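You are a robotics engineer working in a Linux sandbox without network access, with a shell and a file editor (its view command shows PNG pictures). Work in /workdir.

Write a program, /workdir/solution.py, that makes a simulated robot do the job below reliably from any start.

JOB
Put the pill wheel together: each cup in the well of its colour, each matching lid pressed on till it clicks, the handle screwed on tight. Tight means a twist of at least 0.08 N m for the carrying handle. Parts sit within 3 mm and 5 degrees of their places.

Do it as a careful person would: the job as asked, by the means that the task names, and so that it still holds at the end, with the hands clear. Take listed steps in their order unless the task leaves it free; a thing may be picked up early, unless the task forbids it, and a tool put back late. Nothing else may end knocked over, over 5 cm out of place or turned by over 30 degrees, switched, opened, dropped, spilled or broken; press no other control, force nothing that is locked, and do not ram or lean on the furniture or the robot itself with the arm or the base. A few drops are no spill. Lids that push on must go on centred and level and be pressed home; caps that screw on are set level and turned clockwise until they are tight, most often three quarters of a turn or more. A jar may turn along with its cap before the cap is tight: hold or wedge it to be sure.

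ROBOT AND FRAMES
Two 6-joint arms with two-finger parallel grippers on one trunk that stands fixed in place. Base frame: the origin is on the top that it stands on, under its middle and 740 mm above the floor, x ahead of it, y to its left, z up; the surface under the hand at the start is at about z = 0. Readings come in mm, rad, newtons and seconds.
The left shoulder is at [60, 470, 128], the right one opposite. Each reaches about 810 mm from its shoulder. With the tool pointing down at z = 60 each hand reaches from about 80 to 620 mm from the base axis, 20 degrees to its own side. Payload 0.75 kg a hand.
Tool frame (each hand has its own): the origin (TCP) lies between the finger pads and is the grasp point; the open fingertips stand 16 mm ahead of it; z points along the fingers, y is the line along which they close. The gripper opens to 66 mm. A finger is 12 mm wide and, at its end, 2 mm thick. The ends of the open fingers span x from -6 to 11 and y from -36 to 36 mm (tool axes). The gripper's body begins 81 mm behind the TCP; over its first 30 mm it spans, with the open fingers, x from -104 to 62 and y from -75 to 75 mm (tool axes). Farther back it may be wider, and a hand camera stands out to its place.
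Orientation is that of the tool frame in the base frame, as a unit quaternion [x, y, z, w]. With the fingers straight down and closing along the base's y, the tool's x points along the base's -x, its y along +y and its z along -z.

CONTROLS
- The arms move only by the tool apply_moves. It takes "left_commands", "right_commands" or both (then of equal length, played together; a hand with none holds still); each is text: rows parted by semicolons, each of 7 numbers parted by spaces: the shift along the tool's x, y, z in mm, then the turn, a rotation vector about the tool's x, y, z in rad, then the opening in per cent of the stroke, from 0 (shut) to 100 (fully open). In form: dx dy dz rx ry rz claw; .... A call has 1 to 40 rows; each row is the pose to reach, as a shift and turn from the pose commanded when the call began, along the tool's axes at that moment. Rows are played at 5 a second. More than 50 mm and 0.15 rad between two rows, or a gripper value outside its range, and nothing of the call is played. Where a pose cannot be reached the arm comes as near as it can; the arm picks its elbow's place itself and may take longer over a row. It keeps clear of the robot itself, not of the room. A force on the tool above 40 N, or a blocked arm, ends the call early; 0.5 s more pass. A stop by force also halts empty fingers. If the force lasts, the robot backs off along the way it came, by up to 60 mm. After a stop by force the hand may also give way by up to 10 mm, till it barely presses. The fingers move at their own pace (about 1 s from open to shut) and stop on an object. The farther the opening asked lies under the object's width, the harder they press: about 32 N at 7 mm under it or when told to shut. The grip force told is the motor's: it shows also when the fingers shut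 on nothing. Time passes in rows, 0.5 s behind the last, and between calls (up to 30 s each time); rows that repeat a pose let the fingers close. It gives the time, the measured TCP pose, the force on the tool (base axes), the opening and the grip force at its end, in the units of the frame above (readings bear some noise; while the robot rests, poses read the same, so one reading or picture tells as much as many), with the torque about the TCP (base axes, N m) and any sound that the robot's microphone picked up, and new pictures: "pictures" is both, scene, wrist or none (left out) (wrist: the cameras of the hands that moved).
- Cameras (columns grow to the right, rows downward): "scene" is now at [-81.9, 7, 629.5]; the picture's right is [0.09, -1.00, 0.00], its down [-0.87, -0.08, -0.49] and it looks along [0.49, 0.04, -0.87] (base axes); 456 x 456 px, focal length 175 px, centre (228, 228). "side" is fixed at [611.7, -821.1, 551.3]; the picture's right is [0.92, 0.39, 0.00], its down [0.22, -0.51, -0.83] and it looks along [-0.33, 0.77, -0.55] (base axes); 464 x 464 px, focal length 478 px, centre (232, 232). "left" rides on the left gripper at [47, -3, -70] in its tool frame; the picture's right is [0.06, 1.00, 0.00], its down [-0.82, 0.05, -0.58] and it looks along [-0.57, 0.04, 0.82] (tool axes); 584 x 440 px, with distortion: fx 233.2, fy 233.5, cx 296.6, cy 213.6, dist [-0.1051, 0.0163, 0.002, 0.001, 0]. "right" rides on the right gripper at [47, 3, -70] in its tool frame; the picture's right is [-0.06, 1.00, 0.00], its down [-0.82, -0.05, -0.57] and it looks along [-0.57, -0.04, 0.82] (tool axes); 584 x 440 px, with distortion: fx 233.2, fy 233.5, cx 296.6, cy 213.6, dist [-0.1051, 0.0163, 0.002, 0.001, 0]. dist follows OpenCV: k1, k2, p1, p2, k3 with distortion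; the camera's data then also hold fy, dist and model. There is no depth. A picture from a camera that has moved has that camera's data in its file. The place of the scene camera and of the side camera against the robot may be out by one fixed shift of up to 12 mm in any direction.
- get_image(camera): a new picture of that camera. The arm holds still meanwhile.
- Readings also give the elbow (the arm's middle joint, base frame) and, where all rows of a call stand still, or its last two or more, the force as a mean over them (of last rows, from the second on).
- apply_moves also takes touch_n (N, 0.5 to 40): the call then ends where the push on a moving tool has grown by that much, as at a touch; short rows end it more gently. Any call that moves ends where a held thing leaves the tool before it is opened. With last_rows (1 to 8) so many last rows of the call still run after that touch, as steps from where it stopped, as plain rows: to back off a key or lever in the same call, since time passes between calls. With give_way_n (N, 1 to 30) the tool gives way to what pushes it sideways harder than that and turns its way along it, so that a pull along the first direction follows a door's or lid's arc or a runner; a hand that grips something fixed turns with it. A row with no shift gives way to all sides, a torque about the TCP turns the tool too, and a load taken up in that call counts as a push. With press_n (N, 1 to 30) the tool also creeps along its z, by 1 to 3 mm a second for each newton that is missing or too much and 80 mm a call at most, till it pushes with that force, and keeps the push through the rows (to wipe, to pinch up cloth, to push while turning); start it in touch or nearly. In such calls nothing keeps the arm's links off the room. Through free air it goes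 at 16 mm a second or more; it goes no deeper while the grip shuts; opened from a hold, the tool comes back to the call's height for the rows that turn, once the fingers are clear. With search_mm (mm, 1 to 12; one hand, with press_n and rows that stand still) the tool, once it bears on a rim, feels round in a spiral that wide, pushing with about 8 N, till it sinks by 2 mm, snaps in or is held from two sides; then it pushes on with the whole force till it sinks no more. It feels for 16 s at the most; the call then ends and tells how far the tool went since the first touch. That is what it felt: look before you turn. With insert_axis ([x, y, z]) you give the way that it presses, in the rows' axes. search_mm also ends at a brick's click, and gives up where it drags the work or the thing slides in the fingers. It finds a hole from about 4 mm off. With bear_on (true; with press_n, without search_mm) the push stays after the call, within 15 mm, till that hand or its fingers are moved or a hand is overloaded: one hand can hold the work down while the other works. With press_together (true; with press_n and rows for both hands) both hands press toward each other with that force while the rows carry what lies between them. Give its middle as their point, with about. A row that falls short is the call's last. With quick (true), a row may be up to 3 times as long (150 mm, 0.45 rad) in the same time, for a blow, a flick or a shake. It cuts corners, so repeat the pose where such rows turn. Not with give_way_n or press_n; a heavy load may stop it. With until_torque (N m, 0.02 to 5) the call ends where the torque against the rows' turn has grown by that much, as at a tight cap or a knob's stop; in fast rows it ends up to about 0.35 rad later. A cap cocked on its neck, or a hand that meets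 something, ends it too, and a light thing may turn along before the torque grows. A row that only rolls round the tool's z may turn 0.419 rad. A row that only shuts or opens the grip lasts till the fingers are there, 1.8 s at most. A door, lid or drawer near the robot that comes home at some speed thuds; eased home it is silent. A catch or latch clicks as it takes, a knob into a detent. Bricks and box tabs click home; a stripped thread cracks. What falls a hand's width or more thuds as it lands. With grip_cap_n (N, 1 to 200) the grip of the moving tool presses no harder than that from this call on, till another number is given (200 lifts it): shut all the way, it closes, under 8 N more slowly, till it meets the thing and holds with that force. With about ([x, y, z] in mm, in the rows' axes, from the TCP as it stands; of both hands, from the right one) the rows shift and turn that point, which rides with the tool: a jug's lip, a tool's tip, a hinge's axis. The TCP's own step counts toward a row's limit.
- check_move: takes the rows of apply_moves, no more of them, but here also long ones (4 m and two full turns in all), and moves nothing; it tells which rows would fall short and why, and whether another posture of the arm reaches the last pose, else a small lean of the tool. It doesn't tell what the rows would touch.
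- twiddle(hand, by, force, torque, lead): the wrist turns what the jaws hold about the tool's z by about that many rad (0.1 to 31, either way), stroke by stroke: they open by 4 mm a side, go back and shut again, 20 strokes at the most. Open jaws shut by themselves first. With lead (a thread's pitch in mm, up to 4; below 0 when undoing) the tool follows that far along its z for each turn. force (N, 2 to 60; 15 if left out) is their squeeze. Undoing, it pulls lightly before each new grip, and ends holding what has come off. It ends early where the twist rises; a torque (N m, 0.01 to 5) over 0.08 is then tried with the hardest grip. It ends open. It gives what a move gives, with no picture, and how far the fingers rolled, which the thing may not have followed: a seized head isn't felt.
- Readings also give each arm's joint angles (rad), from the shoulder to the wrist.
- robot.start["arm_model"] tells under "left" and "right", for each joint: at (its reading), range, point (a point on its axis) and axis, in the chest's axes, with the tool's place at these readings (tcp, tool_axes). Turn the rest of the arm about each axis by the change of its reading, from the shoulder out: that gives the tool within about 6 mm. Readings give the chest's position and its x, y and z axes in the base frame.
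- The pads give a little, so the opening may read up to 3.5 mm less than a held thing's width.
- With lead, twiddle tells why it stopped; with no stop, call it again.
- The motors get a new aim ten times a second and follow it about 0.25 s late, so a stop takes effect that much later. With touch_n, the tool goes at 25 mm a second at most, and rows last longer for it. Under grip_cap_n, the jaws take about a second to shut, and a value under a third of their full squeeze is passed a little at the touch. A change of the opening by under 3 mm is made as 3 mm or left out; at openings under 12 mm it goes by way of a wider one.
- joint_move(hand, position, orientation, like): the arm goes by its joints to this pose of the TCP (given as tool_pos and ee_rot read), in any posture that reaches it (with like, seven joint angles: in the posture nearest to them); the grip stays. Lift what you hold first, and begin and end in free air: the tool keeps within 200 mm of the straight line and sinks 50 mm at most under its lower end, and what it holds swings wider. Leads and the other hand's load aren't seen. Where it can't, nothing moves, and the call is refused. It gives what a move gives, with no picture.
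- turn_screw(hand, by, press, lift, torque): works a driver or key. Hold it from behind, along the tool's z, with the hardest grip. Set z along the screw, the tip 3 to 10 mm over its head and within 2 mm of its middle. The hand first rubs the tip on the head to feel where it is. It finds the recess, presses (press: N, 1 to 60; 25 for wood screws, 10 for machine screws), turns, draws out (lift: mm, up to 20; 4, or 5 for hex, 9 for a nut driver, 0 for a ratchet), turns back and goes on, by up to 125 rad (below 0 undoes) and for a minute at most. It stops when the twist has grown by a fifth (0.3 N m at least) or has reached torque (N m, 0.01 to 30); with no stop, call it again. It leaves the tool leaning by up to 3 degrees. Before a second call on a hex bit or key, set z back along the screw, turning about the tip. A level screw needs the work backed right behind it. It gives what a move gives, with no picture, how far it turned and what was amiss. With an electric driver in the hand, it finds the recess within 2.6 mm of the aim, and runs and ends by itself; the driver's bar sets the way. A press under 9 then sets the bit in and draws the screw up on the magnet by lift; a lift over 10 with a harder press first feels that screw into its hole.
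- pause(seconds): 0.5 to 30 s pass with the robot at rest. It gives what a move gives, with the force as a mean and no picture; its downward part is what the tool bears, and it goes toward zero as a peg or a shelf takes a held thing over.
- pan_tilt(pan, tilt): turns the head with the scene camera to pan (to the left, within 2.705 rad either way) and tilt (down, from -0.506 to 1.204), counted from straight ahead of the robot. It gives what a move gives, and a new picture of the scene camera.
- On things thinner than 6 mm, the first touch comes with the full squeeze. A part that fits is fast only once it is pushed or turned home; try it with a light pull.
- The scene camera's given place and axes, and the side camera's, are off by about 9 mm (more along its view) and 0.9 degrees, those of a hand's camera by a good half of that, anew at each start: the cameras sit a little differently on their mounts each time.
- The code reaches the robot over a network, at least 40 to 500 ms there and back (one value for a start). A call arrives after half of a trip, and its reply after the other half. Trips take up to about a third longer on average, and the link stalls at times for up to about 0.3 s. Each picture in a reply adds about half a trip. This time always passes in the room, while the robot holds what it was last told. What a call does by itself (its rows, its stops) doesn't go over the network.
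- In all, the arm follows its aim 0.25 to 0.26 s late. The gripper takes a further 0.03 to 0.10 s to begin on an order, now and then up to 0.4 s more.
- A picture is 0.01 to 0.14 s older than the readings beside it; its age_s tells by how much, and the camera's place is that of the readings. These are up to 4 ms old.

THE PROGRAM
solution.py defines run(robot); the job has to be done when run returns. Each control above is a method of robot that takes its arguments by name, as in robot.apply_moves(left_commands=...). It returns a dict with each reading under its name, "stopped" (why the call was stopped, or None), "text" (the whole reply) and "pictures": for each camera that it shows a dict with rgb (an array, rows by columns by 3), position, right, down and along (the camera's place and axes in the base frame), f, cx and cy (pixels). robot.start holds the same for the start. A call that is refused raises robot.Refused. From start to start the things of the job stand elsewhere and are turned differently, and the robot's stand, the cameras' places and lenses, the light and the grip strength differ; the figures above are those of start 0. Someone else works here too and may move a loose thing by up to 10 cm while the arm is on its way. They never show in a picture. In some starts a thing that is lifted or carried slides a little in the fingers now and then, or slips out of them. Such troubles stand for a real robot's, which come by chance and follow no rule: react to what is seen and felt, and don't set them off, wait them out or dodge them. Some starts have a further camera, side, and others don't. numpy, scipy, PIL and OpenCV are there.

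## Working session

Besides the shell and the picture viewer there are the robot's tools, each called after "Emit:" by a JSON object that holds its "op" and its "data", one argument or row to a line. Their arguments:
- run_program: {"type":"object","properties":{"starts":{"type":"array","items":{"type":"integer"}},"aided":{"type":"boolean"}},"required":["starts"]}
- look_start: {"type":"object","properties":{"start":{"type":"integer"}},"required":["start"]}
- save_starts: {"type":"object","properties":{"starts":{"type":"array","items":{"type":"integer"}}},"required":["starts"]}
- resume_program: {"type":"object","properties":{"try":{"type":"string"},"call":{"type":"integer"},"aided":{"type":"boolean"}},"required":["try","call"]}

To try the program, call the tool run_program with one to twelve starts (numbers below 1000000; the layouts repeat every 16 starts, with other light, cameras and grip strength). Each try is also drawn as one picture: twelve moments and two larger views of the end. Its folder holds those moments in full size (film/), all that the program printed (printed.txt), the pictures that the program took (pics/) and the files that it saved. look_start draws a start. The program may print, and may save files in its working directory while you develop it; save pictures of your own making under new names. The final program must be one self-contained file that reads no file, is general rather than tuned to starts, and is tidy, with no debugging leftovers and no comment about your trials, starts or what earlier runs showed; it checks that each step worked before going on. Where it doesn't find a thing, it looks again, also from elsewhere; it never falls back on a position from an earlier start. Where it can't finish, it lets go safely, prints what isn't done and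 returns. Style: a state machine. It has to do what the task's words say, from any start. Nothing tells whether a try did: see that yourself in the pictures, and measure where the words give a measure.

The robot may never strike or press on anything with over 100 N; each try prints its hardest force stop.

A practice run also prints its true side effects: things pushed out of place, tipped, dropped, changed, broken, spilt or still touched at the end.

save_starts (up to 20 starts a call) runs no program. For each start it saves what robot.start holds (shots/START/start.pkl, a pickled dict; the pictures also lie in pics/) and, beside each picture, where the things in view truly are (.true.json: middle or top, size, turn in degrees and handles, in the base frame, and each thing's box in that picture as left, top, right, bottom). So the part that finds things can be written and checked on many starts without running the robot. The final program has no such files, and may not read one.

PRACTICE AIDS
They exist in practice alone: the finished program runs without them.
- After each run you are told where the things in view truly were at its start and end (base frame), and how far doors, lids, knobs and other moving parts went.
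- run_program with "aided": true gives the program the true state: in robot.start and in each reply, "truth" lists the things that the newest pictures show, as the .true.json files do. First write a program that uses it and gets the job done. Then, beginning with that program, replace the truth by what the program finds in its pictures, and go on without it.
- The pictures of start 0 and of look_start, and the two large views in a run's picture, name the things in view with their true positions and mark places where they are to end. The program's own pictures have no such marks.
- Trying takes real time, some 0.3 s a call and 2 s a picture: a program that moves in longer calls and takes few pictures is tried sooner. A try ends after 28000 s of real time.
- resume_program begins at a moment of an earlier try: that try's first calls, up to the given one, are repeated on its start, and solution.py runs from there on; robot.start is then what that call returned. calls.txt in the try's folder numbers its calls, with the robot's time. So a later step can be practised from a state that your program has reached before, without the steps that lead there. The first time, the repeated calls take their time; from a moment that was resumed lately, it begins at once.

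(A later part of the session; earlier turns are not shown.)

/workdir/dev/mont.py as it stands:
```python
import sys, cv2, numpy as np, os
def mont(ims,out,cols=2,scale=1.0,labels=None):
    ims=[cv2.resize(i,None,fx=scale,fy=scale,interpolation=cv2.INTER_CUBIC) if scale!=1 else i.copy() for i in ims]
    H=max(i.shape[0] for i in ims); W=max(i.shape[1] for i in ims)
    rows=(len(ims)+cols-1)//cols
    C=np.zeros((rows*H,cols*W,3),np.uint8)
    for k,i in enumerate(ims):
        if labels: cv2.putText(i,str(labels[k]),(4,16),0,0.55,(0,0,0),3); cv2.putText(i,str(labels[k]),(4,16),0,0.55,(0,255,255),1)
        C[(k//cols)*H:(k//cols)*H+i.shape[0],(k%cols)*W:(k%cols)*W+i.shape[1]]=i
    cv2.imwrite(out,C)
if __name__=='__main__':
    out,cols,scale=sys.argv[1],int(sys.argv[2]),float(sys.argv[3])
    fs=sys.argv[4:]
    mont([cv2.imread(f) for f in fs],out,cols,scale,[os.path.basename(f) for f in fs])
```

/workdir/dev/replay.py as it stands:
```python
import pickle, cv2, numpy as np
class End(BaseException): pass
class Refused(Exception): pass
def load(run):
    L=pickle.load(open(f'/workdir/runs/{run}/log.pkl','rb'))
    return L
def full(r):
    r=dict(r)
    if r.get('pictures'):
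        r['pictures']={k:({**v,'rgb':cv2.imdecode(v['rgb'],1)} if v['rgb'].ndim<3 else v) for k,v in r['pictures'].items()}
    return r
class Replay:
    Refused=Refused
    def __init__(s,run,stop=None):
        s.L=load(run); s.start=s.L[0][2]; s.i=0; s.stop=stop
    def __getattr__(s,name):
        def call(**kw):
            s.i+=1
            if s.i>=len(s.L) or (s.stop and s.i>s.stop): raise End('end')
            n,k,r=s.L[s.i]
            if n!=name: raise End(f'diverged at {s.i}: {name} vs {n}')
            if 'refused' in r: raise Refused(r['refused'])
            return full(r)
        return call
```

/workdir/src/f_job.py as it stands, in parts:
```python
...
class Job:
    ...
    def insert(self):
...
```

```bash
cd /workdir && cat src/e_plan.py
```

```text
# ---------------------------------------------------------------- planning

Way = namedtuple("Way", "leans best_lean rests height", defaults=(None,))
Move = namedtuple("Move", "cost arm grip spin spot")  # the spot is None for a move into the wheel
Press = namedtuple("Press", "cost arm grip tool")
Stroke = namedtuple("Stroke", "cost arm tool angle")

GRASP_HEIGHT = {"cup": 27.0, "lid": 8.0, "handle": 68.0}
CARRY_HEIGHT = 70.0
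WIDE = 58.0
UPRIGHT_LEANS = (0.0, 0.15, 0.3, 0.42, 0.54, 0.65, -0.15, -0.3)
RIGHTING_LEANS = (0.87, 1.05, 1.25, -0.6, -0.7, -0.85, -1.0)
SIDEWAYS_LEANS = np.outer([1.57, 1.27, 1.87, 1.0, 2.15], [1, -1]).ravel()
UPRIGHT = [np.eye(4)]
FULL_TURN = np.linspace(0, 2 * np.pi, 24, endpoint=False)


def hand_points(opening):
    """Points on the fingers, the gripper's body, the camera and the wrist, in the tool frame."""
    sections = ((16, -2, 9, 3), (4, -7, 11, 8), (-10, -12, 14, 14), (-22, -16, 16, 20), (-46, -25, 29, 23))
    fingers = [(x, side * (opening / 2 + y), z) for z, low, high, thick in sections
               for x in (low, high) for y in (0, thick) for side in (-1, 1)]
    body = [(x, y, z) for x in np.linspace(-104, 62, 7) for y in np.linspace(-75, 75, 7) for z in (-81, -111)]
    camera = [(x, y, -62) for x in (35, 62) for y in (-15, 15)]
    return np.vstack([fingers, body, camera, circle(55, -150, count=8), circle(55, -210, count=8)])


def clearance(points, obstacles):
    gaps = np.hypot(points[:, :1] - obstacles[:, 0], points[:, 1:2] - obstacles[:, 1]) - obstacles[:, 2]
    return np.maximum(gaps, points[:, 2:] - obstacles[:, 3]).min()


def grip_of(kind, lean, height=None):
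    """A part's pose in the tool frame, where the fingers lean by this much against its axis."""
    on_roll_axis = kind == "handle" and lean == 0
    pad = PAD * [not on_roll_axis, 1, 1]
    return inverse(pose(UP * (height or GRASP_HEIGHT[kind])) @ hand_attitude(0, lean) @ pose(-pad))


def gripped_at(grip):
    """How far up a part's axis the pads hold it."""
    return carry(inverse(grip), PAD)[2]


def on_side(kind):
    return [lying(kind, 0) @ about_z(spin) for spin in (0, np.pi)]


def hover(tool, height):
    """A pose this much higher than the tool's, and drawn back a little along the fingers."""
    back = tool @ pose(-35 * UP)
    return raised(back, height - (back - tool)[2, 3])


def turned_about(axis, angle, tool):
    return pose(axis[:3, 3]) @ about_z(angle) @ pose(-axis[:3, 3]) @ tool


def strain(arm, tool, least_bend):
    """How awkward a pose is for an arm; infinite where it can't be held well."""
    waist, shoulder, elbow, twist, pitch, roll = arm.solve(tool)
    bend = elbow - ELBOW_CRANK
    if not (least_bend < bend < 2.7 and 0.3 < pitch < 2.1 and -1.7 < shoulder < 1.15
            and abs(twist) < 2.0 and max(abs(waist), abs(roll)) < 2.9):
        return np.inf
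    return (max(1 - bend, 0) / 0.2) ** 2 + (max(0.7 - pitch, 0) / 0.2) ** 2 + (twist / 0.6) ** 2 + (roll / 2.5) ** 2


class Planner:
    """Chooses the arm, the grip and the hand's poses for the next move of one part."""

    def __init__(self, arms, table, part, failures):
        self.arms, self.table, self.part, self.failures = arms, table, part, failures
        self.obstacles = table.obstacles(but=part)
        self.wide_hand = hand_points(WIDE)
        self.hand = hand_points(0 if part in table.fitted else 2 * RADIUS[part.kind] + 12)

    def cost(self, arm, tool, rise, wide=False):
        """Of working at a pose that is approached from this high above."""
        total = strain(arm, tool, 0.66)
        if total == np.inf or max(strain(arm, high, 0.47) for high in (raised(tool, rise), hover(tool, rise))) == np.inf:
            return np.inf
        hand = self.wide_hand if wide else self.hand
        points = carry(tool, hand)
        gap = min(clearance(np.vstack([points, carry(hover(tool, rise), hand)]), self.obstacles),
                  points[hand[:, 2] < -50, 2].min())
        if gap < 1 or points[:, 2].min() < 0.8:
            return np.inf
        from_base = norm((carry(tool, GRIPPER_MIDDLE) - arm.shoulder[:3, 3])[:2])
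        total += (max(14 - gap, 0) / 3) ** 2 + (max(200 - from_base, 0) / 6) ** 2 + (tool[2, 1] / 0.1) ** 2
        return total + 10 * sum(other is arm and alike(failed, tool, 30, 0.3) for other, failed in self.failures)

    def costs(self, arm, tools, rise, wide=False, travel=0.0):
        return np.array([self.cost(arm, tool, rise, wide) + travel * min(norm(arm.solve(tool) - arm.joints), 3)
                         for tool in tools])

    def placing(self, arm, grip, spot, travel=0.0):
        """The cost and the tool's pose for putting the held part on a spot or into the wheel."""
        if spot is None and self.part == HANDLE:
            stroke = self.stroke(arm, grip, CARRY_HEIGHT - PLATE_TOP)
            return stroke.cost, stroke.tool
        frame = self.table.seat(self.part) if spot is None else spot
        middle = pose(middle_of(self.part, frame))
        tools = [turned_about(middle, yaw, frame @ inverse(grip)) for yaw in FULL_TURN]
        costs = self.costs(arm, tools, CARRY_HEIGHT - frame[2, 3] * (spot is None), travel=travel)
        if frame[2, 2] < 0.7:  # a lying part is most easily stood up with its top toward the arm
            way = min((other.shoulder[:3, 3] - frame[:3, 3] for other in self.arms), key=norm)
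            costs += (wrap(bearing(frame[:, 2]) + FULL_TURN - bearing(way)) / 0.5) ** 2
        return costs.min(), tools[costs.argmin()]

    def best_press(self):
        """The best way to set the shut fingertips on the middle of a lid in the wheel."""
        presses = []
        for arm, lean in product(self.arms, UPRIGHT_LEANS):
            grip = inverse(pose(UP * HEIGHT["lid"]) @ hand_attitude(0, lean) @ pose(-FINGERTIP))
            cost, tool = self.placing(arm, grip, None, travel=2.0)
            presses.append(Press(cost + (lean / 0.35) ** 2, arm, grip, tool))
        return min(presses, key=lambda press: press.cost)

    def stroke(self, arm, grip, rise):
        """The longest clockwise turn that an arm can give the handle on its stud."""
        seat = self.table.seat(HANDLE)[:3, 3]
        step = 0.2
        headings = bearing(seat - arm.shoulder[:3, 3]) + np.arange(2.8, -2.9, -step)
        tools = [pose(seat) @ about_z(heading) @ inverse(grip) for heading in headings]
        costs = np.array([self.cost(arm, tool, rise) for tool in tools] + [np.inf])
        lengths = [np.argmax(costs[first:] > 15) for first in range(len(tools))]
        first = int(np.argmax(lengths))
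        angle = step * (lengths[first] - 1)
        if angle < 0.7:
            return Stroke(np.inf, arm, None, 0.0)
        return Stroke(costs[first:first + lengths[first]].mean() + 20 / angle, arm, tools[first], angle)

    def best_stroke(self):
        strokes = [self.stroke(arm, grip_of("handle", lean), 35) for arm in self.arms for lean in UPRIGHT_LEANS[:6]]
        return min(strokes, key=lambda stroke: stroke.cost + 1.5 * (norm(stroke.arm.joints - PARKED) < 0.15))

    def spots(self, arm, near, count=8):
        """Free places on the table that suit this arm and the one that is to finish the part."""
        seat = self.table.seat(self.part)[:3, 3]
        finisher = min(self.arms, key=lambda other: norm(other.shoulder[:3, 3] - seat) - 40 * (other is arm))
        grid = table_grid((290, 0), 450, 30.0).reshape(-1, 2)
        grid = grid[(grid[:, 0] > 70) & (grid[:, 0] < 540)]
        x, y, radius, height = self.obstacles.T
        free = (np.hypot(grid[:, :1] - x, grid[:, 1:] - y) - radius - 0.25 * (height.clip(60, 260) - 60)).min(1)
        costs = (np.maximum(80 - free, 0) / 15) ** 2 + norm(grid - near[:2]) / 150
        for user in (arm, finisher):
            distance = norm(grid - user.shoulder[:2, 3])
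            costs += (np.maximum(distance - 440, 0) / 70) ** 2 + (np.maximum(330 - distance, 0) / 40) ** 2
        costs[free < HEIGHT[self.part.kind] / 2 + 32] = np.inf
        while count and costs.min() < np.inf:
            place = grid[costs.argmin()]
            yield costs.min(), np.r_[place, 0]
            costs[norm(grid - place) < 50] = np.inf
            count -= 1

    def best_spot(self, arm, grip, near, rests):
        """The cost and the part's pose for laying it down in one of these attitudes."""
        options = [(cost + self.placing(arm, grip, pose(place) @ rest)[0], pose(place) @ rest)
                   for cost, place in self.spots(arm, near) for rest in rests]
        return min(options, key=lambda option: option[0], default=(np.inf, None))

    def move(self, frame, upside_down=False):
        """The best move for the part: into the wheel if it can be, else a step toward that."""
        kind = self.part.kind
        frame = raised(frame, max(-carry(frame, lathe(PROFILES[kind]))[:, 2].min(), 0))
        shifting = Way(UPRIGHT_LEANS, 0.0, UPRIGHT)
        if frame[2, 2] < 0.7:
            ways = Way(RIGHTING_LEANS, 0.9, UPRIGHT), Way(SIDEWAYS_LEANS, 1.6, on_side(kind), HEIGHT[kind] / 2)
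        elif upside_down:
            ways = Way(RIGHTING_LEANS, 0.8, on_side(kind)), shifting
        else:
            ways = Way(UPRIGHT_LEANS, 0.0, None), shifting
        best = Move(np.inf, None, None, None, None)
        for detour, (leans, natural, rests, height) in zip((0, 25), ways):
            for lean in leans:
                for arm in self.arms:
                    grip = grip_of(kind, lean, height)
                    tools = [frame @ about_z(spin) @ inverse(grip) for spin in FULL_TURN]
                    costs = self.costs(arm, tools, CARRY_HEIGHT, wide=True, travel=1.5)
                    cost = costs.min() + detour + ((abs(lean) - natural) / 0.35) ** 2
                    if cost < best.cost:
                        more, spot = ((self.placing(arm, grip, None)[0], None) if rests is None
                                      else self.best_spot(arm, grip, frame[:3, 3], rests))
                        if cost + more < best.cost:
                            best = Move(cost + more, arm, grip, FULL_TURN[costs.argmin()], spot)
            if best.cost < 30:
                break
        return best if best.arm else None


def route(arm, goal, obstacles, points):
    """Joint waypoints to a goal, with a detour where the straight way comes too near something."""
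    def gap(joints):
        body = carry(arm.stated(joints + arm.errors[:6]), points)
        return min(clearance(body, obstacles), body[:, 2].min())

    def narrowest(way):
        legs = zip([arm.joints] + way, way)
        return min(gap(joints) for start, end in legs for joints in np.linspace(start, end, 14))

    def drawn_in(joints, share):
        return joints + share * (PARKED - joints) * [0, 1, 1, 1, 1, 0]

    start, middle = arm.joints, (arm.joints + goal) / 2
    ways = [[goal], [drawn_in(middle, 0.2), goal], [drawn_in(middle, 0.45), goal],
            [np.r_[start[:5], goal[5]], goal], [np.r_[goal[:5], start[5]], goal]]
    ways += [[drawn_in(start, share), drawn_in(goal, share), goal] for share in (0.25, 0.5, 1.0)]
    enough, gaps = min(gap(start) - 2, gap(goal) - 2, 14), []
    for way in ways:
        gaps.append(narrowest(way))
        if gaps[-1] >= enough:
            break
    return ways[int(np.argmax(gaps))]
```

```bash
cd /workdir && sed -n 1,330p src/f_job.py
```

```text
# ---------------------------------------------------------------- the job

SQUEEZE = {"cup": 20, "lid": 200, "handle": 200}
ENTRY = {"cup": RING_TOP - PLATE_TOP, "lid": HEIGHT["cup"] - LID_SEAT, "handle": STUD_TOP - PLATE_TOP}
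SEATED = {"cup": 5.0, "lid": 4.5, "handle": 7.5}  # how far above home a part may rest once it is in
BEARING = 5.0  # N as read, which is more than the joints' friction shows in free air
SNUG, TIGHT = 0.085, 0.25  # N m as read; the second leaves the needed 0.08 beyond the joints' friction
VIEW_HEIGHT = 63.0
MOST_TRIES = 10


def name_of(part):
    return "handle" if part == HANDLE else f"{COLOURS[part.colour]} {part.kind}"


def resting_prior(frame):
    """How uncertain the pose of a part is that rests on something level."""
    turn = np.kron(np.eye(2), frame[:3, :3])
    prior = turn.T @ spread(5, 2.5, 0.01, 0.15) @ turn
    prior[5], prior[:, 5], prior[5, 5] = 0, 0, 1e-8
    return prior


def held_prior(grip, slide, swing):
    """How a held part may move: it can slide between the fingers and swing about them."""
    lever = np.eye(6)
    lever[0, 4], lever[1, 3] = -gripped_at(grip), gripped_at(grip)
    sizes = [slide, slide / 5, slide, swing / 8, swing, swing / 8]
    motion = lever @ np.kron(np.eye(2), grip[:3, :3].T) * sizes
    return motion @ motion.T


def squared(grip):
    """A grip after the pads have centred the part and turned its axis into their plane."""
    point, axis = carry(grip, UP * gripped_at(grip)), grip[:3, 2]
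    return pose(point * [1, 0, 1], rotation(np.cross(axis, axis * [1, 0, 1]))) @ pose(-point) @ grip


class Job:
    """The state machine. Each state does one step, checks it and returns the next state."""

    def __init__(self, robot):
        self.robot = robot
        self.arms = [Arm(robot, name) for name in ("left", "right")]
        self.tracker = Tracker(self.arms)
        self.table = Table(self.tracker)
        self.head_shift = None
        self.tries, self.failures, self.troubles = Counter(), [], 0
        self.part = self.move = self.arm = self.grip = self.goal = self.taken_at = None
        self.held, self.stage = False, "cup"
        self.threaded, self.strokes, self.turned = False, 0, 0.0

    # -- helpers

    def planner(self):
        return Planner(self.arms, self.table, self.part, self.failures)

    def travel(self, arm, joints, look=False):
        """Takes an arm, with what it holds, through free air."""
        if not arm.aim_known:
            arm.jump(arm.joints)
        points = hand_points(max(arm.opening, arm.wanted_opening))
        if self.held and arm is self.arm:
            points = np.vstack([points, carry(self.grip, lathe(PROFILES[self.part.kind])[::6])])
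        arm.go(*route(arm, joints, self.table.obstacles(), points), look=look)

    def park(self, but=None):
        for arm in self.arms:
            if arm is not but and norm(arm.joints - PARKED) > 0.15:
                self.travel(arm, PARKED)

    def take_arm(self, arm):
        self.park(but=arm)
        self.arm = arm

    def head_picture(self, pan=0.0, tilt=1.05):
        picture = Picture(self.robot.pan_tilt(pan=pan, tilt=tilt)["pictures"]["scene"])
        if self.head_shift is not None:
            picture.frame = pose(self.head_shift) @ picture.frame
        return picture

    def spot_wheel(self):
        """Finds the wheel with the head camera. Returns the picture and the wheel's pose."""
        self.park()
        for pan, tilt in ((0.0, 1.05), (0.3, 0.9), (-0.3, 0.9)):
            picture = self.head_picture(pan, tilt)
            wheel, scores = search_wheel(picture, (300, 0), 300, self.table.fitted)
            if np.median(scores) > 0.15:
                return picture, wheel
        raise Interrupted("the wheel is not in sight")

    def sight_wheel(self, picture):
        """The wheel's pose as the hand camera sees it, or None."""
        arm, fitted = self.arm, self.table.fitted
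        if self.threaded:
            picture.cover(carry(self.table.seat(HANDLE), padded("handle", 3)))
        fit = self.tracker.see_wheel(arm, picture, wheel_bodies(fitted))
        for afresh in (False, True):
            if fit is None:
                wheel, scores = search_wheel(picture, self.tracker.wheel()[:2, 3], 120, fitted)
                if np.sum(scores > 0.3) < 3:
                    break
                self.tracker.recentre(arm, wheel, afresh)
                fit = self.tracker.see_wheel(arm, picture, wheel_bodies(fitted), (20, 12, 6, 3, 2))
        return fit and fit.frame

    def view(self, spot, height, roll):
        """Takes the hand camera to where it looks down on a spot. Returns the picture, or None."""
        arm = self.arm
        way = spot - arm.shoulder[:3, 3]
        views = [pose(spot + UP * height) @ about_z(bearing(way)) @ pose([-back, 0, 0]) @ about_y(-0.25)
                 @ about_z(roll + turn) @ hand_attitude(0, 0) @ pose([-25, 0, 0])
                 for back in max(0.0, norm(way[:2]) - 560) + np.array([0, 25, 50]) for turn in (0, 0.4, -0.4)]
        obstacles, hand = self.table.obstacles(), hand_points(STROKE)
        for view in views:
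            if strain(arm, view, 0.47) < np.inf and clearance(carry(view, hand), obstacles) > 25:
                arm.wanted_opening = STROKE
                self.travel(arm, arm.solve(view), look=True)
                return arm.picture()
        return None

    def view_wheel(self, height, roll):
        """Looks at the whole wheel. Returns the picture and the wheel's pose in it, or None."""
        picture = self.view(self.tracker.wheel()[:3, 3], height, roll)
        return picture, picture and self.sight_wheel(picture)

    def nearest_arm(self, spot):
        return min(self.arms, key=lambda arm: norm(arm.shoulder[:3, 3] - spot))

    def measure_loose(self, *guesses):
        """Refines the pose of the part under the hand. Returns whether it is there."""
        part, picture = self.part, self.arm.picture()
        self.table.hide_wells(picture)
        fits = [fit_outline(picture, guess, resting_prior(guess), [body_of(part)], (14, 8, 4, 2, 2))
                for guess in (self.table.loose[part], *guesses)]
        fit = max(fits, key=lambda fit: fit.support * (fit.count >= 20))
        if fit.support < 0.55 or fit.count < 20:
            return False
        self.table.loose[part] = fit.frame
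        return True

    def wrong_way_round(self):
        """Whether a cup or lid has its top where its pose has the foot; None if no end can be seen."""
        part = self.part
        for aside in (None, 90, -90):
            frame = self.table.loose[part]
            if aside and not (self.view((middle_of(part, frame) + aside * frame[:3, 2]) * [1, 1, 0], 75, 0.0)
                              and self.measure_loose()):
                continue
            picture, frame = self.arm.picture(), self.table.loose[part]
            for end, is_top in ((frame, True), (end_over_end(part.kind, frame), False)):
                shown = shows_top(picture, part.kind, end)
                if shown is not None:
                    return shown != is_top
        return None

    def holds_part(self):
        radii, heights = np.transpose(PROFILES[self.part.kind])
        widths = 2 * np.interp(gripped_at(self.grip) + np.array([-7, 0, 7]), heights, radii)
        return widths.min() - 5.5 < self.arm.opening < widths.max() + 2.5

    def measure_held(self, wheel=None):
        """Checks how the part sits in the fingers; the less it is taken to have moved, the better."""
        arm, part, picture = self.arm, self.part, self.arm.picture()
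        if not self.holds_part():
            raise Interrupted("the fingers have lost the part")
        self.table.hide_wells(picture, wheel)
        frame, best = arm.tool() @ self.grip, 0.0
        for slide, swing, reaches, doubt in ((0.02, 0.001, (2,), 0.0), (2.5, 0.004, (6, 3, 2), 0.12),
                                             (5.0, 0.16, (6, 3, 2), 0.24), (5.0, 0.16, (24, 14, 8, 4, 2, 2), 0.28)):
            if best < 1 - doubt:
                prior = held_prior(inverse(arm.tool()) @ frame, slide, swing)
                fit = fit_outline(picture, frame, prior, [body_of(part)], reaches)
                if not doubt or (fit.count >= 15 and fit.support - doubt > max(best, 0.45)):
                    best, self.grip = fit.support - doubt, inverse(arm.tool()) @ fit.frame

    def picture_past_part(self):
        """The hand camera's picture with the held part hidden."""
        picture = self.arm.picture()
        if self.held:
            picture.cover(carry(self.arm.tool() @ self.grip, padded(self.part.kind, 1)))
        return picture

    def aim_at_seat(self):
        """Looks at the wheel and the held part, and sets the goal anew. Returns how far it shifted."""
        wheel = self.sight_wheel(self.picture_past_part())
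        if self.held:
            self.measure_held(wheel)
        if wheel is None:
            return np.inf
        seat = self.table.seat(self.part, wheel)
        spin = bearing((inverse(seat) @ self.goal @ self.grip)[:, 0])
        before, self.goal = self.goal, seat @ about_z(spin) @ inverse(self.grip)
        return norm((self.goal - before)[:3, 3])

    def off_goal(self):
        """From where the held part's foot is to be, to where it is."""
        return ((self.arm.tool() - self.goal) @ self.grip)[:3, 3]

    def ease_down(self, entry=0.0, seated=0.0):
        """Lowers the part by feel, rocking it free where it catches on a rim. Returns whether it is in."""
        arm, rocks = self.arm, 0
        resting = np.clip(arm.force[2] + 2.5, BEARING, BEARING + 3)
        for _ in range(24):
            off = self.off_goal()
            if arm.force[2] < resting and off[2] > -6:
                arm.creep(np.r_[-0.5 * off[:2] * (off[2] > entry + 1), -2.5])
            elif seated < off[2] < entry + 2 and rocks < 3:
                arm.rock()
                rocks += 1
            else:
                break
        return self.off_goal()[2] < seated

    def push_home(self):
        """Pushes down, harder and harder, until there is a click."""
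        arm = self.arm
        rest, joints = arm.aim, arm.joints
        for newtons in np.arange(2.5, 45, 2.5):
            if arm.clicked or norm(arm.force) > 33 or arm.play([rest + arm.push(newtons, joints)] * 2):
                break
        arm.play(arm.rows(arm.aim, rest, 30))

    def raise_part(self):
        """Takes the held part straight up to where it is carried."""
        arm = self.arm
        lowest = carry(arm.tool() @ self.grip, lathe(PROFILES[self.part.kind]))[:, 2].min()
        arm.reach(raised(arm.tool(), max(CARRY_HEIGHT - lowest, 5)), pace=20, look=True, free=False)

    def let_go(self, rise, look=False):
        """Opens the fingers and takes the hand up and away."""
        arm = self.arm
        arm.set_fingers(2 * RADIUS[self.part.kind] + 12)
        self.held, tool = False, arm.tool()
        arm.go(arm.solve(raised(tool, 30)), arm.solve(hover(tool, rise)), pace=20, look=look)

    def failed(self, state):
        """Remembers where the hand was when a step failed, so that the next try differs."""
        self.failures.append((self.arm, self.goal))
        return state

    # -- getting to know the table

    def prepare(self):
        for arm in self.arms:
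            seen = self.tracker.see_fingers(arm)
            arm.jump(PARKED)
            if not seen:
                self.tracker.see_fingers(arm)
        return self.calibrate

    def calibrate(self):
        picture, wheel = self.spot_wheel()
        self.tracker.place_wheel(wheel)
        self.table.sheets = find_sheets(picture, wheel)
        for arm in self.arms:
            self.take_arm(arm)
            views = ((130, 0.0), (90, 1.6), (100, -1.2))
            if sum(self.view_wheel(*view)[1] is not None for view in views) < 2:
                raise Interrupted("the hand cameras don't find the wheel")
        picture, wheel = self.spot_wheel()
        shift = (self.tracker.wheel() - wheel)[:3, 3]
        if norm(shift) > 55:
            raise Interrupted("the wheel has been moved")
        self.head_shift = shift
        return self.survey

    def survey(self):
        picture, wheel = self.spot_wheel()
        moved = step_of(inverse(self.tracker.wheel()) @ wheel)
        if norm(moved[:2]) > 15 or abs(moved[5]) > 0.2:
            self.tracker.place_wheel(wheel)
        self.table.sheets = find_sheets(picture, wheel) or self.table.sheets
        self.table.note(picture)
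        return self.choose

    def choose(self):
        """Picks the next part; the wheel is inspected whenever one kind of part is done with."""
        fitted = self.table.fitted
        due = (part for part in self.table.undone() if self.tries[part] < MOST_TRIES
               and (part.kind != "lid" or Part("cup", part.colour) in fitted))
        self.part = part = next(due, None)
        if self.stage != (part and part.kind):
            self.stage = part and part.kind
            return self.inspect
        if part is None:
            return self.finish
        self.tries[part] += 1
        if part in fitted:
            return self.press
        if part == HANDLE and self.threaded:
            return self.regrip
        return self.approach if part in self.table.loose else self.search

    def inspect(self):
        """Makes sure that each well still shows what was put there."""
        table = self.table
        self.take_arm(self.nearest_arm(self.tracker.wheel()[:3, 3]))
        unconfirmed = {part for part in table.fitted - {HANDLE}
                       if part.kind == "lid" or Part("lid", part.colour) not in table.fitted}
        missed = set()
        for view in ((140, 0.0), (150, 1.4), (150, -1.4)):
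            picture, wheel = self.view_wheel(*view) if unconfirmed else (None, None)
            if wheel is not None:
                shares = {part: table.shows(picture, wheel, part) for part in unconfirmed}
                unconfirmed -= {part for part in shares if shares[part] > 0.6}
                missed |= {part for part in shares if shares[part] < 0.3}
        table.fitted -= missed & unconfirmed
        return self.survey if missed & unconfirmed else self.choose

    def search(self):
        """Looks for a missing part from elsewhere: with the head, then with the hands."""
        self.park()
        for pan, tilt in ((0.0, 1.2), (0.6, 0.95), (-0.6, 0.95)):
            if self.part in self.table.note(self.head_picture(pan, tilt)):
                return self.approach
        for spot in ([x, y, 0.0] for y in (400, 130, -130, -400) for x in (220, 460)):
            self.take_arm(self.nearest_arm(spot))
            picture = self.view(np.array(spot), 190, 0.0)
            if picture and self.part in self.table.note(picture, spot):
                return self.approach
        self.tries[self.part] += 3
        self.table.mirages.clear()
        return self.survey

    # -- taking a part

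    def approach(self):
        """Takes a hand over the part and looks, until the part is where that hand expects it."""
```

```bash
cd /workdir && sed -n 331,640p src/f_job.py; cat dev/logger.py dev/tr.sh dev/d.sh
```

```text
        part, table, looker = self.part, self.table, None
        upside_down = False if part == HANDLE else None
        for _ in range(4):
            frame = table.loose[part]
            self.move = self.planner().move(frame, upside_down)
            if self.move is None:
                self.tries[part] += 2
                return self.survey
            arm = self.move.arm
            self.goal = frame @ about_z(self.move.spin) @ inverse(self.move.grip)
            if arm is looker and alike(hover(self.goal, VIEW_HEIGHT), arm.tool(), 40, 0.6):
                return self.grasp
            self.take_arm(arm)
            looker, arm.wanted_opening = arm, WIDE
            self.travel(arm, arm.solve(hover(self.goal, VIEW_HEIGHT)), look=True)
            noted = part in table.note(arm.picture(), middle_of(part, frame))
            guesses = [frame, end_over_end(part.kind, frame)] if part == HANDLE and frame[2, 2] < 0.7 else [frame]
            if not self.measure_loose(*guesses) and not noted:
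                table.mirages.append((part, middle_of(part, table.loose.pop(part))))
                return self.failed(self.survey)
            if upside_down is None:
                upside_down = self.wrong_way_round()
            if upside_down and table.loose[part][2, 2] < 0.7:
                upside_down, table.loose[part] = False, end_over_end(part.kind, table.loose[part])
        return self.choose

    def grasp(self):
        arm, part, move = self.arm, self.part, self.move
        top = carry(self.table.loose[part], lathe(PROFILES[part.kind]))[:, 2].max()
        above = top + 12 - carry(self.goal, FINGERTIP)[2]
        self.travel(arm, arm.solve(raised(self.goal, max(above, 45))))
        for height, pace in ((above, 15), (0, 8), (0, 4)):
            arm.reach(raised(self.goal, height), pace=pace, look=True, free=height > 0)
            if not self.measure_loose():
                return self.failed(self.back_off)
            self.goal = self.table.loose[part] @ about_z(move.spin) @ inverse(move.grip)
            if height == 0 and (np.abs((inverse(self.goal) @ arm.tool())[:3, 3]) < [2, 4, 2]).all():
                break
        arm.set_fingers(0, SQUEEZE[part.kind], look=True)
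        self.grip = squared(inverse(arm.tool()) @ self.table.loose[part] @ about_z(move.spin))
        if not self.holds_part():
            return self.failed(self.back_off)
        self.held, self.taken_at = True, arm.tool()
        del self.table.loose[part]
        self.measure_held()
        return self.lift

    def lift(self):
        self.raise_part()
        self.measure_held()
        return self.deliver if self.move.spot is None else self.carry_to_spot

    def back_off(self):
        """Opens the hand where it is and takes it up, clear of everything."""
        arm = self.arm
        if self.part:
            arm.set_fingers(max(arm.opening, 2 * RADIUS[self.part.kind] + 12))
        self.held, tool = False, arm.tool()
        if tool[2, 3] < 150:
            arm.reach(hover(tool, max(85 - tool[2, 3], 35)), pace=15, free=False)
        return self.survey

    # -- putting it on the table

    def carry_to_spot(self):
        """Carries the part over a free spot, where the other hand or a better grip can take it."""
        arm, part, spot = self.arm, self.part, self.move.spot
        cost, self.goal = self.planner().placing(arm, self.grip, spot, travel=1.0)
        if cost == np.inf:
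            return self.put_aside
        frame = self.goal @ self.grip
        self.travel(arm, arm.solve(hover(self.goal, CARRY_HEIGHT)), look=True)
        self.measure_held()
        self.table.note(self.picture_past_part(), spot[:3, 3])
        self.table.loose.pop(part, None)
        if clearance(carry(frame, lathe(PROFILES[part.kind])), self.table.obstacles()) < 15:
            return self.put_aside
        self.goal = frame @ inverse(self.grip)
        return self.set_down

    def put_aside(self):
        """Finds a spot for a held part that can't go where it was meant to, or else takes it back."""
        arm, part = self.arm, self.part
        self.tries[part] += 1
        rests = UPRIGHT if (arm.tool() @ self.grip)[2, 2] > 0.7 else on_side(part.kind)
        cost, spot = self.planner().best_spot(arm, self.grip, arm.tool()[:3, 3], rests)
        if cost < np.inf and self.tries[part] <= MOST_TRIES + 2:
            self.move = self.move._replace(spot=spot)
            return self.carry_to_spot
        self.goal = self.taken_at
        self.travel(arm, arm.solve(raised(self.goal, CARRY_HEIGHT)))
        return self.set_down

    def set_down(self):
        arm = self.arm
        arm.go(arm.solve(raised(self.goal, 45)), arm.solve(raised(self.goal, 8)), pace=12)
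        self.ease_down()
        self.table.loose[self.part] = self.goal @ self.grip
        self.let_go(CARRY_HEIGHT)
        return self.choose

    # -- putting it into the wheel

    def deliver(self):
        """Carries the part over its place in the wheel."""
        arm, rise = self.arm, CARRY_HEIGHT - seat_of(self.part)[2]
        for _ in range(4):
            cost, self.goal = self.planner().placing(arm, self.grip, None, travel=1.0)
            if cost == np.inf:
                break
            self.travel(arm, arm.solve(hover(self.goal, rise)), look=True)
            shift = self.aim_at_seat()
            if shift < 15:
                return self.insert
            if shift == np.inf:
                self.tracker.place_wheel(self.spot_wheel()[1])
        return self.put_aside

    def insert(self):
        arm, kind = self.arm, self.part.kind
        entry, rise = ENTRY[kind], CARRY_HEIGHT - seat_of(self.part)[2]
        arm.clicked = False
        arm.reach(raised(self.goal, max(rise - 12, entry + 16)), pace=15)
        for _ in range(3):
            arm.reach(raised(self.goal, entry + 9), pace=10, look=True)
            if self.aim_at_seat() > 8:
                self.raise_part()
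                self.tries[self.part] += 1
                return self.deliver if self.tries[self.part] < MOST_TRIES else self.put_aside
            arm.reach(raised(self.goal, entry + 4), pace=4)
            if self.ease_down(entry, SEATED[kind]):
                return self.start_thread if self.part == HANDLE else self.release
            arm.reach(raised(self.goal, entry + 16), pace=10, free=False)
        self.raise_part()
        return self.failed(self.put_aside)

    def release(self):
        """Lets the part go, and looks whether it has stayed in its place."""
        arm, part, table = self.arm, self.part, self.table
        self.let_go(CARRY_HEIGHT, look=True)
        table.fitted.add(part)
        if part.kind == "lid" and not arm.clicked:
            table.unpressed.add(part)
        self.tracker.loosen_wheel(0.7, 0.007)
        picture = arm.picture()
        wheel = self.sight_wheel(picture)
        return self.inspect if wheel is None or table.shows(picture, wheel, part) < 0.3 else self.choose

    def press(self):
        """Presses a lid home with the shut fingertips, until it clicks."""
        cost, arm, self.grip, self.goal = self.planner().best_press()
        if cost == np.inf:
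            return self.survey
        self.take_arm(arm)
        arm.set_fingers(0)
        self.travel(arm, arm.solve(hover(self.goal, 30)), look=True)
        shift = self.aim_at_seat()
        if shift > 15:
            return self.survey if shift == np.inf else self.choose
        arm.clicked = False
        arm.go(arm.solve(raised(self.goal, 20)), arm.solve(raised(self.goal, 8)), pace=10)
        self.ease_down()
        self.push_home()
        if arm.clicked:
            self.table.unpressed.remove(self.part)
        arm.reach(hover(self.goal, 55), pace=15, free=False)
        return self.choose if arm.clicked else self.failed(self.inspect)

    # -- the handle

    def turned_by(self, angle):
        """The tool's pose after a further clockwise turn of the handle."""
        tool = self.arm.tool()
        if tool[2, 2] < -0.998:  # the wrist's roll alone does it, which keeps the push steady
            return tool @ about_z(angle)
        return turned_about(tool @ self.grip @ pose(UP * GRASP_HEIGHT["handle"]), -angle, tool)

    def room_to_turn(self):
        arm, planner = self.arm, self.planner()
        angle, roll = 0.0, arm.joints[5]
        while angle < 5.6:
            ahead = self.turned_by(angle + 0.1)
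            if planner.cost(arm, ahead, 35) > 25 or arm.solve(ahead)[5] < roll - 1:
                break
            angle, roll = angle + 0.1, arm.solve(ahead)[5]
        return angle

    def turn_handle(self, angle, **options):
        """Turns the handle clockwise, while pressing the wheel onto the table so that it stays put."""
        arm = self.arm
        angles = np.linspace(0, angle, 2 + int(abs(angle) / 0.08))
        path = [self.turned_by(share) for share in angles]
        stopped = arm.follow(path[1:], 8, **options)
        self.turned += angles[np.argmin([norm(arm.solve(tool) - arm.joints) for tool in path])]
        if stopped and "torque" not in stopped:
            raise Interrupted(stopped)

    def start_thread(self):
        self.threaded, self.strokes, self.turned = True, 0, 0.0
        return self.screw

    def screw(self):
        """One stroke. Wherever the twist seems to rise, a small turn feels whether it truly does."""
        for _ in range(12):
            room = self.room_to_turn()
            if room < 0.15:
                break
            self.turn_handle(0.07)
            if self.arm.torque[2] > SNUG:
                return self.tighten
            self.turn_handle(room - 0.07, until_torque=0.07)
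        return self.next_stroke

    def tighten(self):
        """Turns on in small steps until the twist is well over what is needed."""
        arm, slack = self.arm, 0
        start, joints = arm.aim + arm.push(3, arm.joints), arm.joints
        path = [self.turned_by(angle) for angle in np.arange(0, self.room_to_turn() + 0.1, 0.012)]
        for tool in path[:60]:
            arm.drive([start + arm.solve(tool) - joints] * 2)
            slack = slack + 1 if arm.torque[2] < SNUG else 0
            if slack == 4:
                break
            if arm.torque[2] > TIGHT:
                return self.back_out if self.strokes == 0 and self.turned < 3 else self.leave_handle
        return self.screw

    def leave_handle(self):
        self.arm.creep(4 * UP)
        self.let_go(45)
        self.tracker.loosen_wheel(5, 0.15)
        self.table.fitted.add(HANDLE)
        return self.choose

    def back_out(self):
        """The handle has jammed at the start of its thread: it is turned back and set on anew."""
        self.turn_handle(-self.turned - 0.15)
        self.threaded = False
        self.raise_part()
        return self.failed(self.put_aside)

    def next_stroke(self):
        self.arm.go(self.arm.joints, free=False)
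        self.let_go(35)
        self.tracker.loosen_wheel(5, 0.15)
        self.strokes += 1
        if self.turned > 45 or self.strokes > 40:
            self.tries[HANDLE] = MOST_TRIES
            return self.choose
        return self.regrip

    def regrip(self):
        """Takes hold of the handle on the wheel for the next stroke."""
        for _ in range(4):
            stroke = self.planner().best_stroke()
            if stroke.cost == np.inf:
                break
            arm = stroke.arm
            self.take_arm(arm)
            arm.wanted_opening = 2 * RADIUS["handle"] + 16
            self.goal, self.grip = stroke.tool, inverse(stroke.tool) @ self.table.seat(HANDLE)
            self.travel(arm, arm.solve(hover(self.goal, 35)), look=True)
            shift = self.aim_at_seat()
            if shift == np.inf:
                break
            if shift < 15:
                arm.go(arm.solve(raised(self.goal, 24)), arm.solve(raised(self.goal, 2)), pace=8)
                arm.set_fingers(0, SQUEEZE["handle"])
                self.held = self.threaded = self.holds_part()
                return self.screw if self.held else self.back_off
        return self.survey

    # -- trouble and the end

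    def recover(self):
        """After a move that ended early."""
        self.troubles += 1
        if self.troubles > 40:
            return None
        if self.troubles > 30:
            self.tries.update(dict.fromkeys(PARTS, MOST_TRIES))
        if self.head_shift is None:
            return self.calibrate
        if self.held and not self.threaded and self.holds_part():
            self.raise_part()
            return self.failed(self.put_aside)
        return self.failed(self.back_off) if self.goal is not None else self.back_off

    def finish(self):
        self.park()
        return None


def run(robot):
    job = Job(robot)
    state = job.prepare
    while state:
        try:
            state = state()
        except (Interrupted, robot.Refused) as trouble:
            print(f"Interrupted in {state.__name__}: {trouble}")
            state = job.recover
    missing = [name_of(part) for part in job.table.undone()]
    print("Not done: " + ", ".join(missing) if missing else "The pill wheel is put together.")


# ---- development only
import pickle as _pickle, traceback as _traceback, time as _time
class _Logged:
    def __init__(self, robot):
        self._robot, self.start, self.Refused, self.log = robot, robot.start, robot.Refused, []
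        self.log.append(("start", {}, robot.start))
    def __getattr__(self, name):
        method = getattr(self._robot, name)
        def call(**kw):
            try:
                reply = method(**kw)
            except self._robot.Refused as e:
                self.log.append((name, kw, {"refused": str(e)})); raise
            slim = dict(reply)
            if reply.get("pictures"):
                slim["pictures"] = {k: {**v, "rgb": cv2.imencode(".png", v["rgb"])[1]} for k, v in reply["pictures"].items()}
            self.log.append((name, kw, slim))
            return reply
        return call
_trace = []
_STATES = "prepare calibrate survey choose search approach grasp lift back_off set_down put_aside deliver insert press release screw tighten next_stroke regrip recover finish inspect carry_to_spot start_thread leave_handle back_out fish".split()
def _wrap(name):
    original = getattr(Job, name)
    def state(self):
        if name != "choose":
            _trace.append("%d t%.0f %s %s %s" % (len(self.robot.log), next((r["t"] for _, _, r in reversed(self.robot.log) if "t" in r), 0), name, self.part and name_of(self.part), self.arm and self.arm.name))
        return original(self)
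    state.__name__ = name
    setattr(Job, name, state)
for _name in _STATES:
    if hasattr(Job, _name): _wrap(_name)
_run = run
def run(robot):
    logged = _Logged(robot)
    t0 = _time.process_time()
    try:
        _run(logged)
    except Exception:
        print(_traceback.format_exc())
    finally:
        _pickle.dump(logged.log, open("log.pkl", "wb"))
        open("trace.txt", "w").write("\n".join(_trace) + "\n")
        print("calls", len(logged.log), "cpu %.0f" % (_time.process_time() - t0), dict(Counter(s.split()[2] for s in _trace)))
#!/bin/bash
awk -v a=${2:-0} -v b=${3:-99999} '$1>=a && $1<=b {printf "%s %s %s%s | ", $1,$3,substr($4,1,3),substr($5,1,1) substr($6,1,1)} END{print ""}' runs/$1/trace.txt
#!/bin/bash
python3 dev/diag.py "$@" 2>&1 | sed -e 's/tool //; s/TRUE mid-seat/T/; s/est-true/e/; s/ W \[.*\] [-0-9.]* / /; s/  */ /g; s/\[ /[/g' | cut -c1-190
```

```bash
cd /workdir && for d in runs/*/; do n=$(grep -c "left the tool" $d/printed.txt 2>/dev/null); [ "${n:-0}" != "0" ] && echo "$d $n: $(grep 'left the tool' $d/printed.txt | cut -c1-40 | tr '\n' ';')"; done; ls runs | wc -l; ls runs/026_start47; cat dev/x_flip.py; cat dev/show.py
```

```text
runs/010_start0/ 1: <run_path>.Interrupted: stopped in row 8;
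runs/023_start47/ 2: Interrupted in deliver: stopped in row 8;Interrupted in deliver: stopped in row 6;
runs/024_start47/ 1: Interrupted in insert: stopped in row 7 ;
runs/026_start47/ 1: Interrupted in carry_to_spot: stopped in;
59
calls.txt
film
film.png
log.pkl
pics
printed.txt
solution.py
trace.txt


# ---- development only: turn some parts over, to get pictures of their undersides
_FLIP = {Part("cup", 0), Part("cup", 2), Part("lid", 1), Part("lid", 2), Part("lid", 4), Part("lid", 6)}
_wwr = Job.wrong_way_round
_state = {}
def _fake(self):
    part = self.part; verdict = _wwr(self); frame = self.table.loose[part]
    name = "pill cup" if part.kind == "cup" else "pill cup lid"
    t = min((t for t in self.arm.reply["truth"] if t["name"] == name), key=lambda t: norm(np.array(t["centre"]) - middle_of(part, frame)))
    if part in _FLIP or verdict is not False: print(len(self.robot.log), name_of(part), "true tilt", t["tilt"], "wrong way", verdict)
    if part not in _FLIP: return verdict
    if t["tilt"] > 150: _state[part] = "over"; return True
    if t["tilt"] < 30: return part not in _state
    return verdict if part in _state or verdict is None else not verdict
Job.wrong_way_round = _fake
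MOST_TRIES = 14
"""show.py RUN out cols scale call... : pictures of these calls (centre crop if scale>1)"""
import sys; sys.path.insert(0,'dev')
from replay import *
from mont import mont
L=load(sys.argv[1]); ims=[];lab=[]; z=float(sys.argv[4])
for c in map(int,sys.argv[5:]):
    for k,v in (full(L[c][2]).get('pictures') or {}).items():
        im=v['rgb'][...,::-1].copy()
        if z>1 and k!='scene':
            h,w=int(220/z),int(292/z); cy=int(np.clip(215,h,440-h)); im=im[cy-h:cy+h,292-w:292+w]
        ims.append(np.ascontiguousarray(im)); lab.append(f'{c} {k}')
mont(ims,sys.argv[2],int(sys.argv[3]),z,lab)
```

```bash
cd /workdir && ls runs | sed 's/.*_start//' | sort -n | uniq -c | awk '{printf "%s(%s) ", $2, $1}'; echo; bash dev/tr.sh 026_start47 0 140; cat dev/lib.py; cat dev/replay.py
```

```text
0(13) 1(2) 2(3) 3(5) 4(3) 5(2) 6(2) 7(1) 8(1) 9(1) 10(1) 11(1) 12(1) 13(1) 14(1) 15(3) 39(2) 40(1) 41(1) 42(1) 43(1) 44(2) 45(1) 46(1) 47(4) 48(2) 50(2) 
1 prepare NonN | 3 calibrate NonN | 13 survey Nonr | 14 approach redcr | 16 grasp redcl | 20 lift redcl | 21 carry_to_spot redcl | 22 set_down redcl | 30 approach redcl | 33 grasp redcr | 37 lift redcr | 38 carry_to_spot redcr | 39 recover redcr | 39 back_off redcr | 41 survey redcr | 44 search redcr | 56 survey redcr | 58 search redcr | 70 survey redcr | 72 search redcr | 84 survey redcr | 86 approach oracr | 87 grasp oracl | 91 lift oracl | 92 deliver oracl | 93 insert oracl | 105 release oracl | 107 approach yelcl | 108 grasp yelcl | 112 lift yelcl | 113 carry_to_spot yelcl | 114 set_down yelcl | 121 approach yelcl | 124 grasp yelcl | 128 lift yelcl | 129 carry_to_spot yelcl | 130 set_down yelcl | 138 approach yelcl | 140 grasp yelcl | 
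import pickle,glob,sys,numpy as np,cv2
for f in ('a_head','b_vision','c_arm','d_table','e_plan','f_job'): exec(open(f'/workdir/src/{f}.py').read())
np.set_printoptions(precision=1,suppress=True,linewidth=200)
def pics(run): return pickle.load(open(f'/workdir/runs/{run}/pics.pkl','rb'))
def P(d):
    p=Picture(d['data'],d['frame'])
    if d['frame'] is not None: p.hide_fingers(d['tool'],d['opening'])
    return p
def thing(d,name): return [t for t in d['truth'] if t['name']==name]
SURVEYS=[f'014_start{s}' for s in range(8)]+[f'015_start{s}' for s in range(8,16)]
def tile(ims,cols,out):
    h=max(i.shape[0] for i in ims); w=max(i.shape[1] for i in ims); rows=-(-len(ims)//cols)
    M=np.zeros((rows*h,cols*w,3),np.uint8)
    for k,i in enumerate(ims): M[k//cols*h:k//cols*h+i.shape[0],k%cols*w:k%cols*w+i.shape[1]]=i
    cv2.imwrite(out,M[...,::-1])
def crop(img,c,half,z):
    return cv2.warpAffine(img,np.float32([[z,0,z*(half-c[0])],[0,z,z*(half-c[1])]]),(int(2*half*z),)*2,flags=cv2.INTER_CUBIC)
import pickle, cv2, numpy as np
class End(BaseException): pass
class Refused(Exception): pass
def load(run):
    L=pickle.load(open(f'/workdir/runs/{run}/log.pkl','rb'))
    return L
def full(r):
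    r=dict(r)
    if r.get('pictures'):
        r['pictures']={k:({**v,'rgb':cv2.imdecode(v['rgb'],1)} if v['rgb'].ndim<3 else v) for k,v in r['pictures'].items()}
    return r
class Replay:
    Refused=Refused
    def __init__(s,run,stop=None):
        s.L=load(run); s.start=s.L[0][2]; s.i=0; s.stop=stop
    def __getattr__(s,name):
        def call(**kw):
            s.i+=1
            if s.i>=len(s.L) or (s.stop and s.i>s.stop): raise End('end')
            n,k,r=s.L[s.i]
            if n!=name: raise End(f'diverged at {s.i}: {name} vs {n}')
            if 'refused' in r: raise Refused(r['refused'])
            return full(r)
        return call
```

```bash
cd /workdir && python3 dev/show.py 026_start47 /tmp/a.png 3 1 37 38 39 41 92 106 && python3 - <<'E'
import sys; sys.path.insert(0,'dev')
from replay import *
for run in ('026_start47','024_start47','023_start47'):
    L=load(run)
    for i,(n,k,r) in enumerate(L):
        if 'left the tool' in str(r.get('stopped')):
            h='left' if 'left_commands' in k else 'right'
            print(run,i,r['stopped'],r['heard'],r[h+'_tool_pos'],r[h+'_gripper_width'],len(k[h+'_commands'].split(';')))
L=load('026_start47')
for i in (37,41,92,106):
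    print(i,[(t['name'],t['centre'],t['tilt']) for t in L[i][2].get('truth',[]) if ('cup' in t['name'] and 'lid' not in t['name']) or 'wheel' in t['name']])
E
```

```text
Traceback (most recent call last):
  File "<stdin>", line 8, in <module>
KeyError: 'heard'
```

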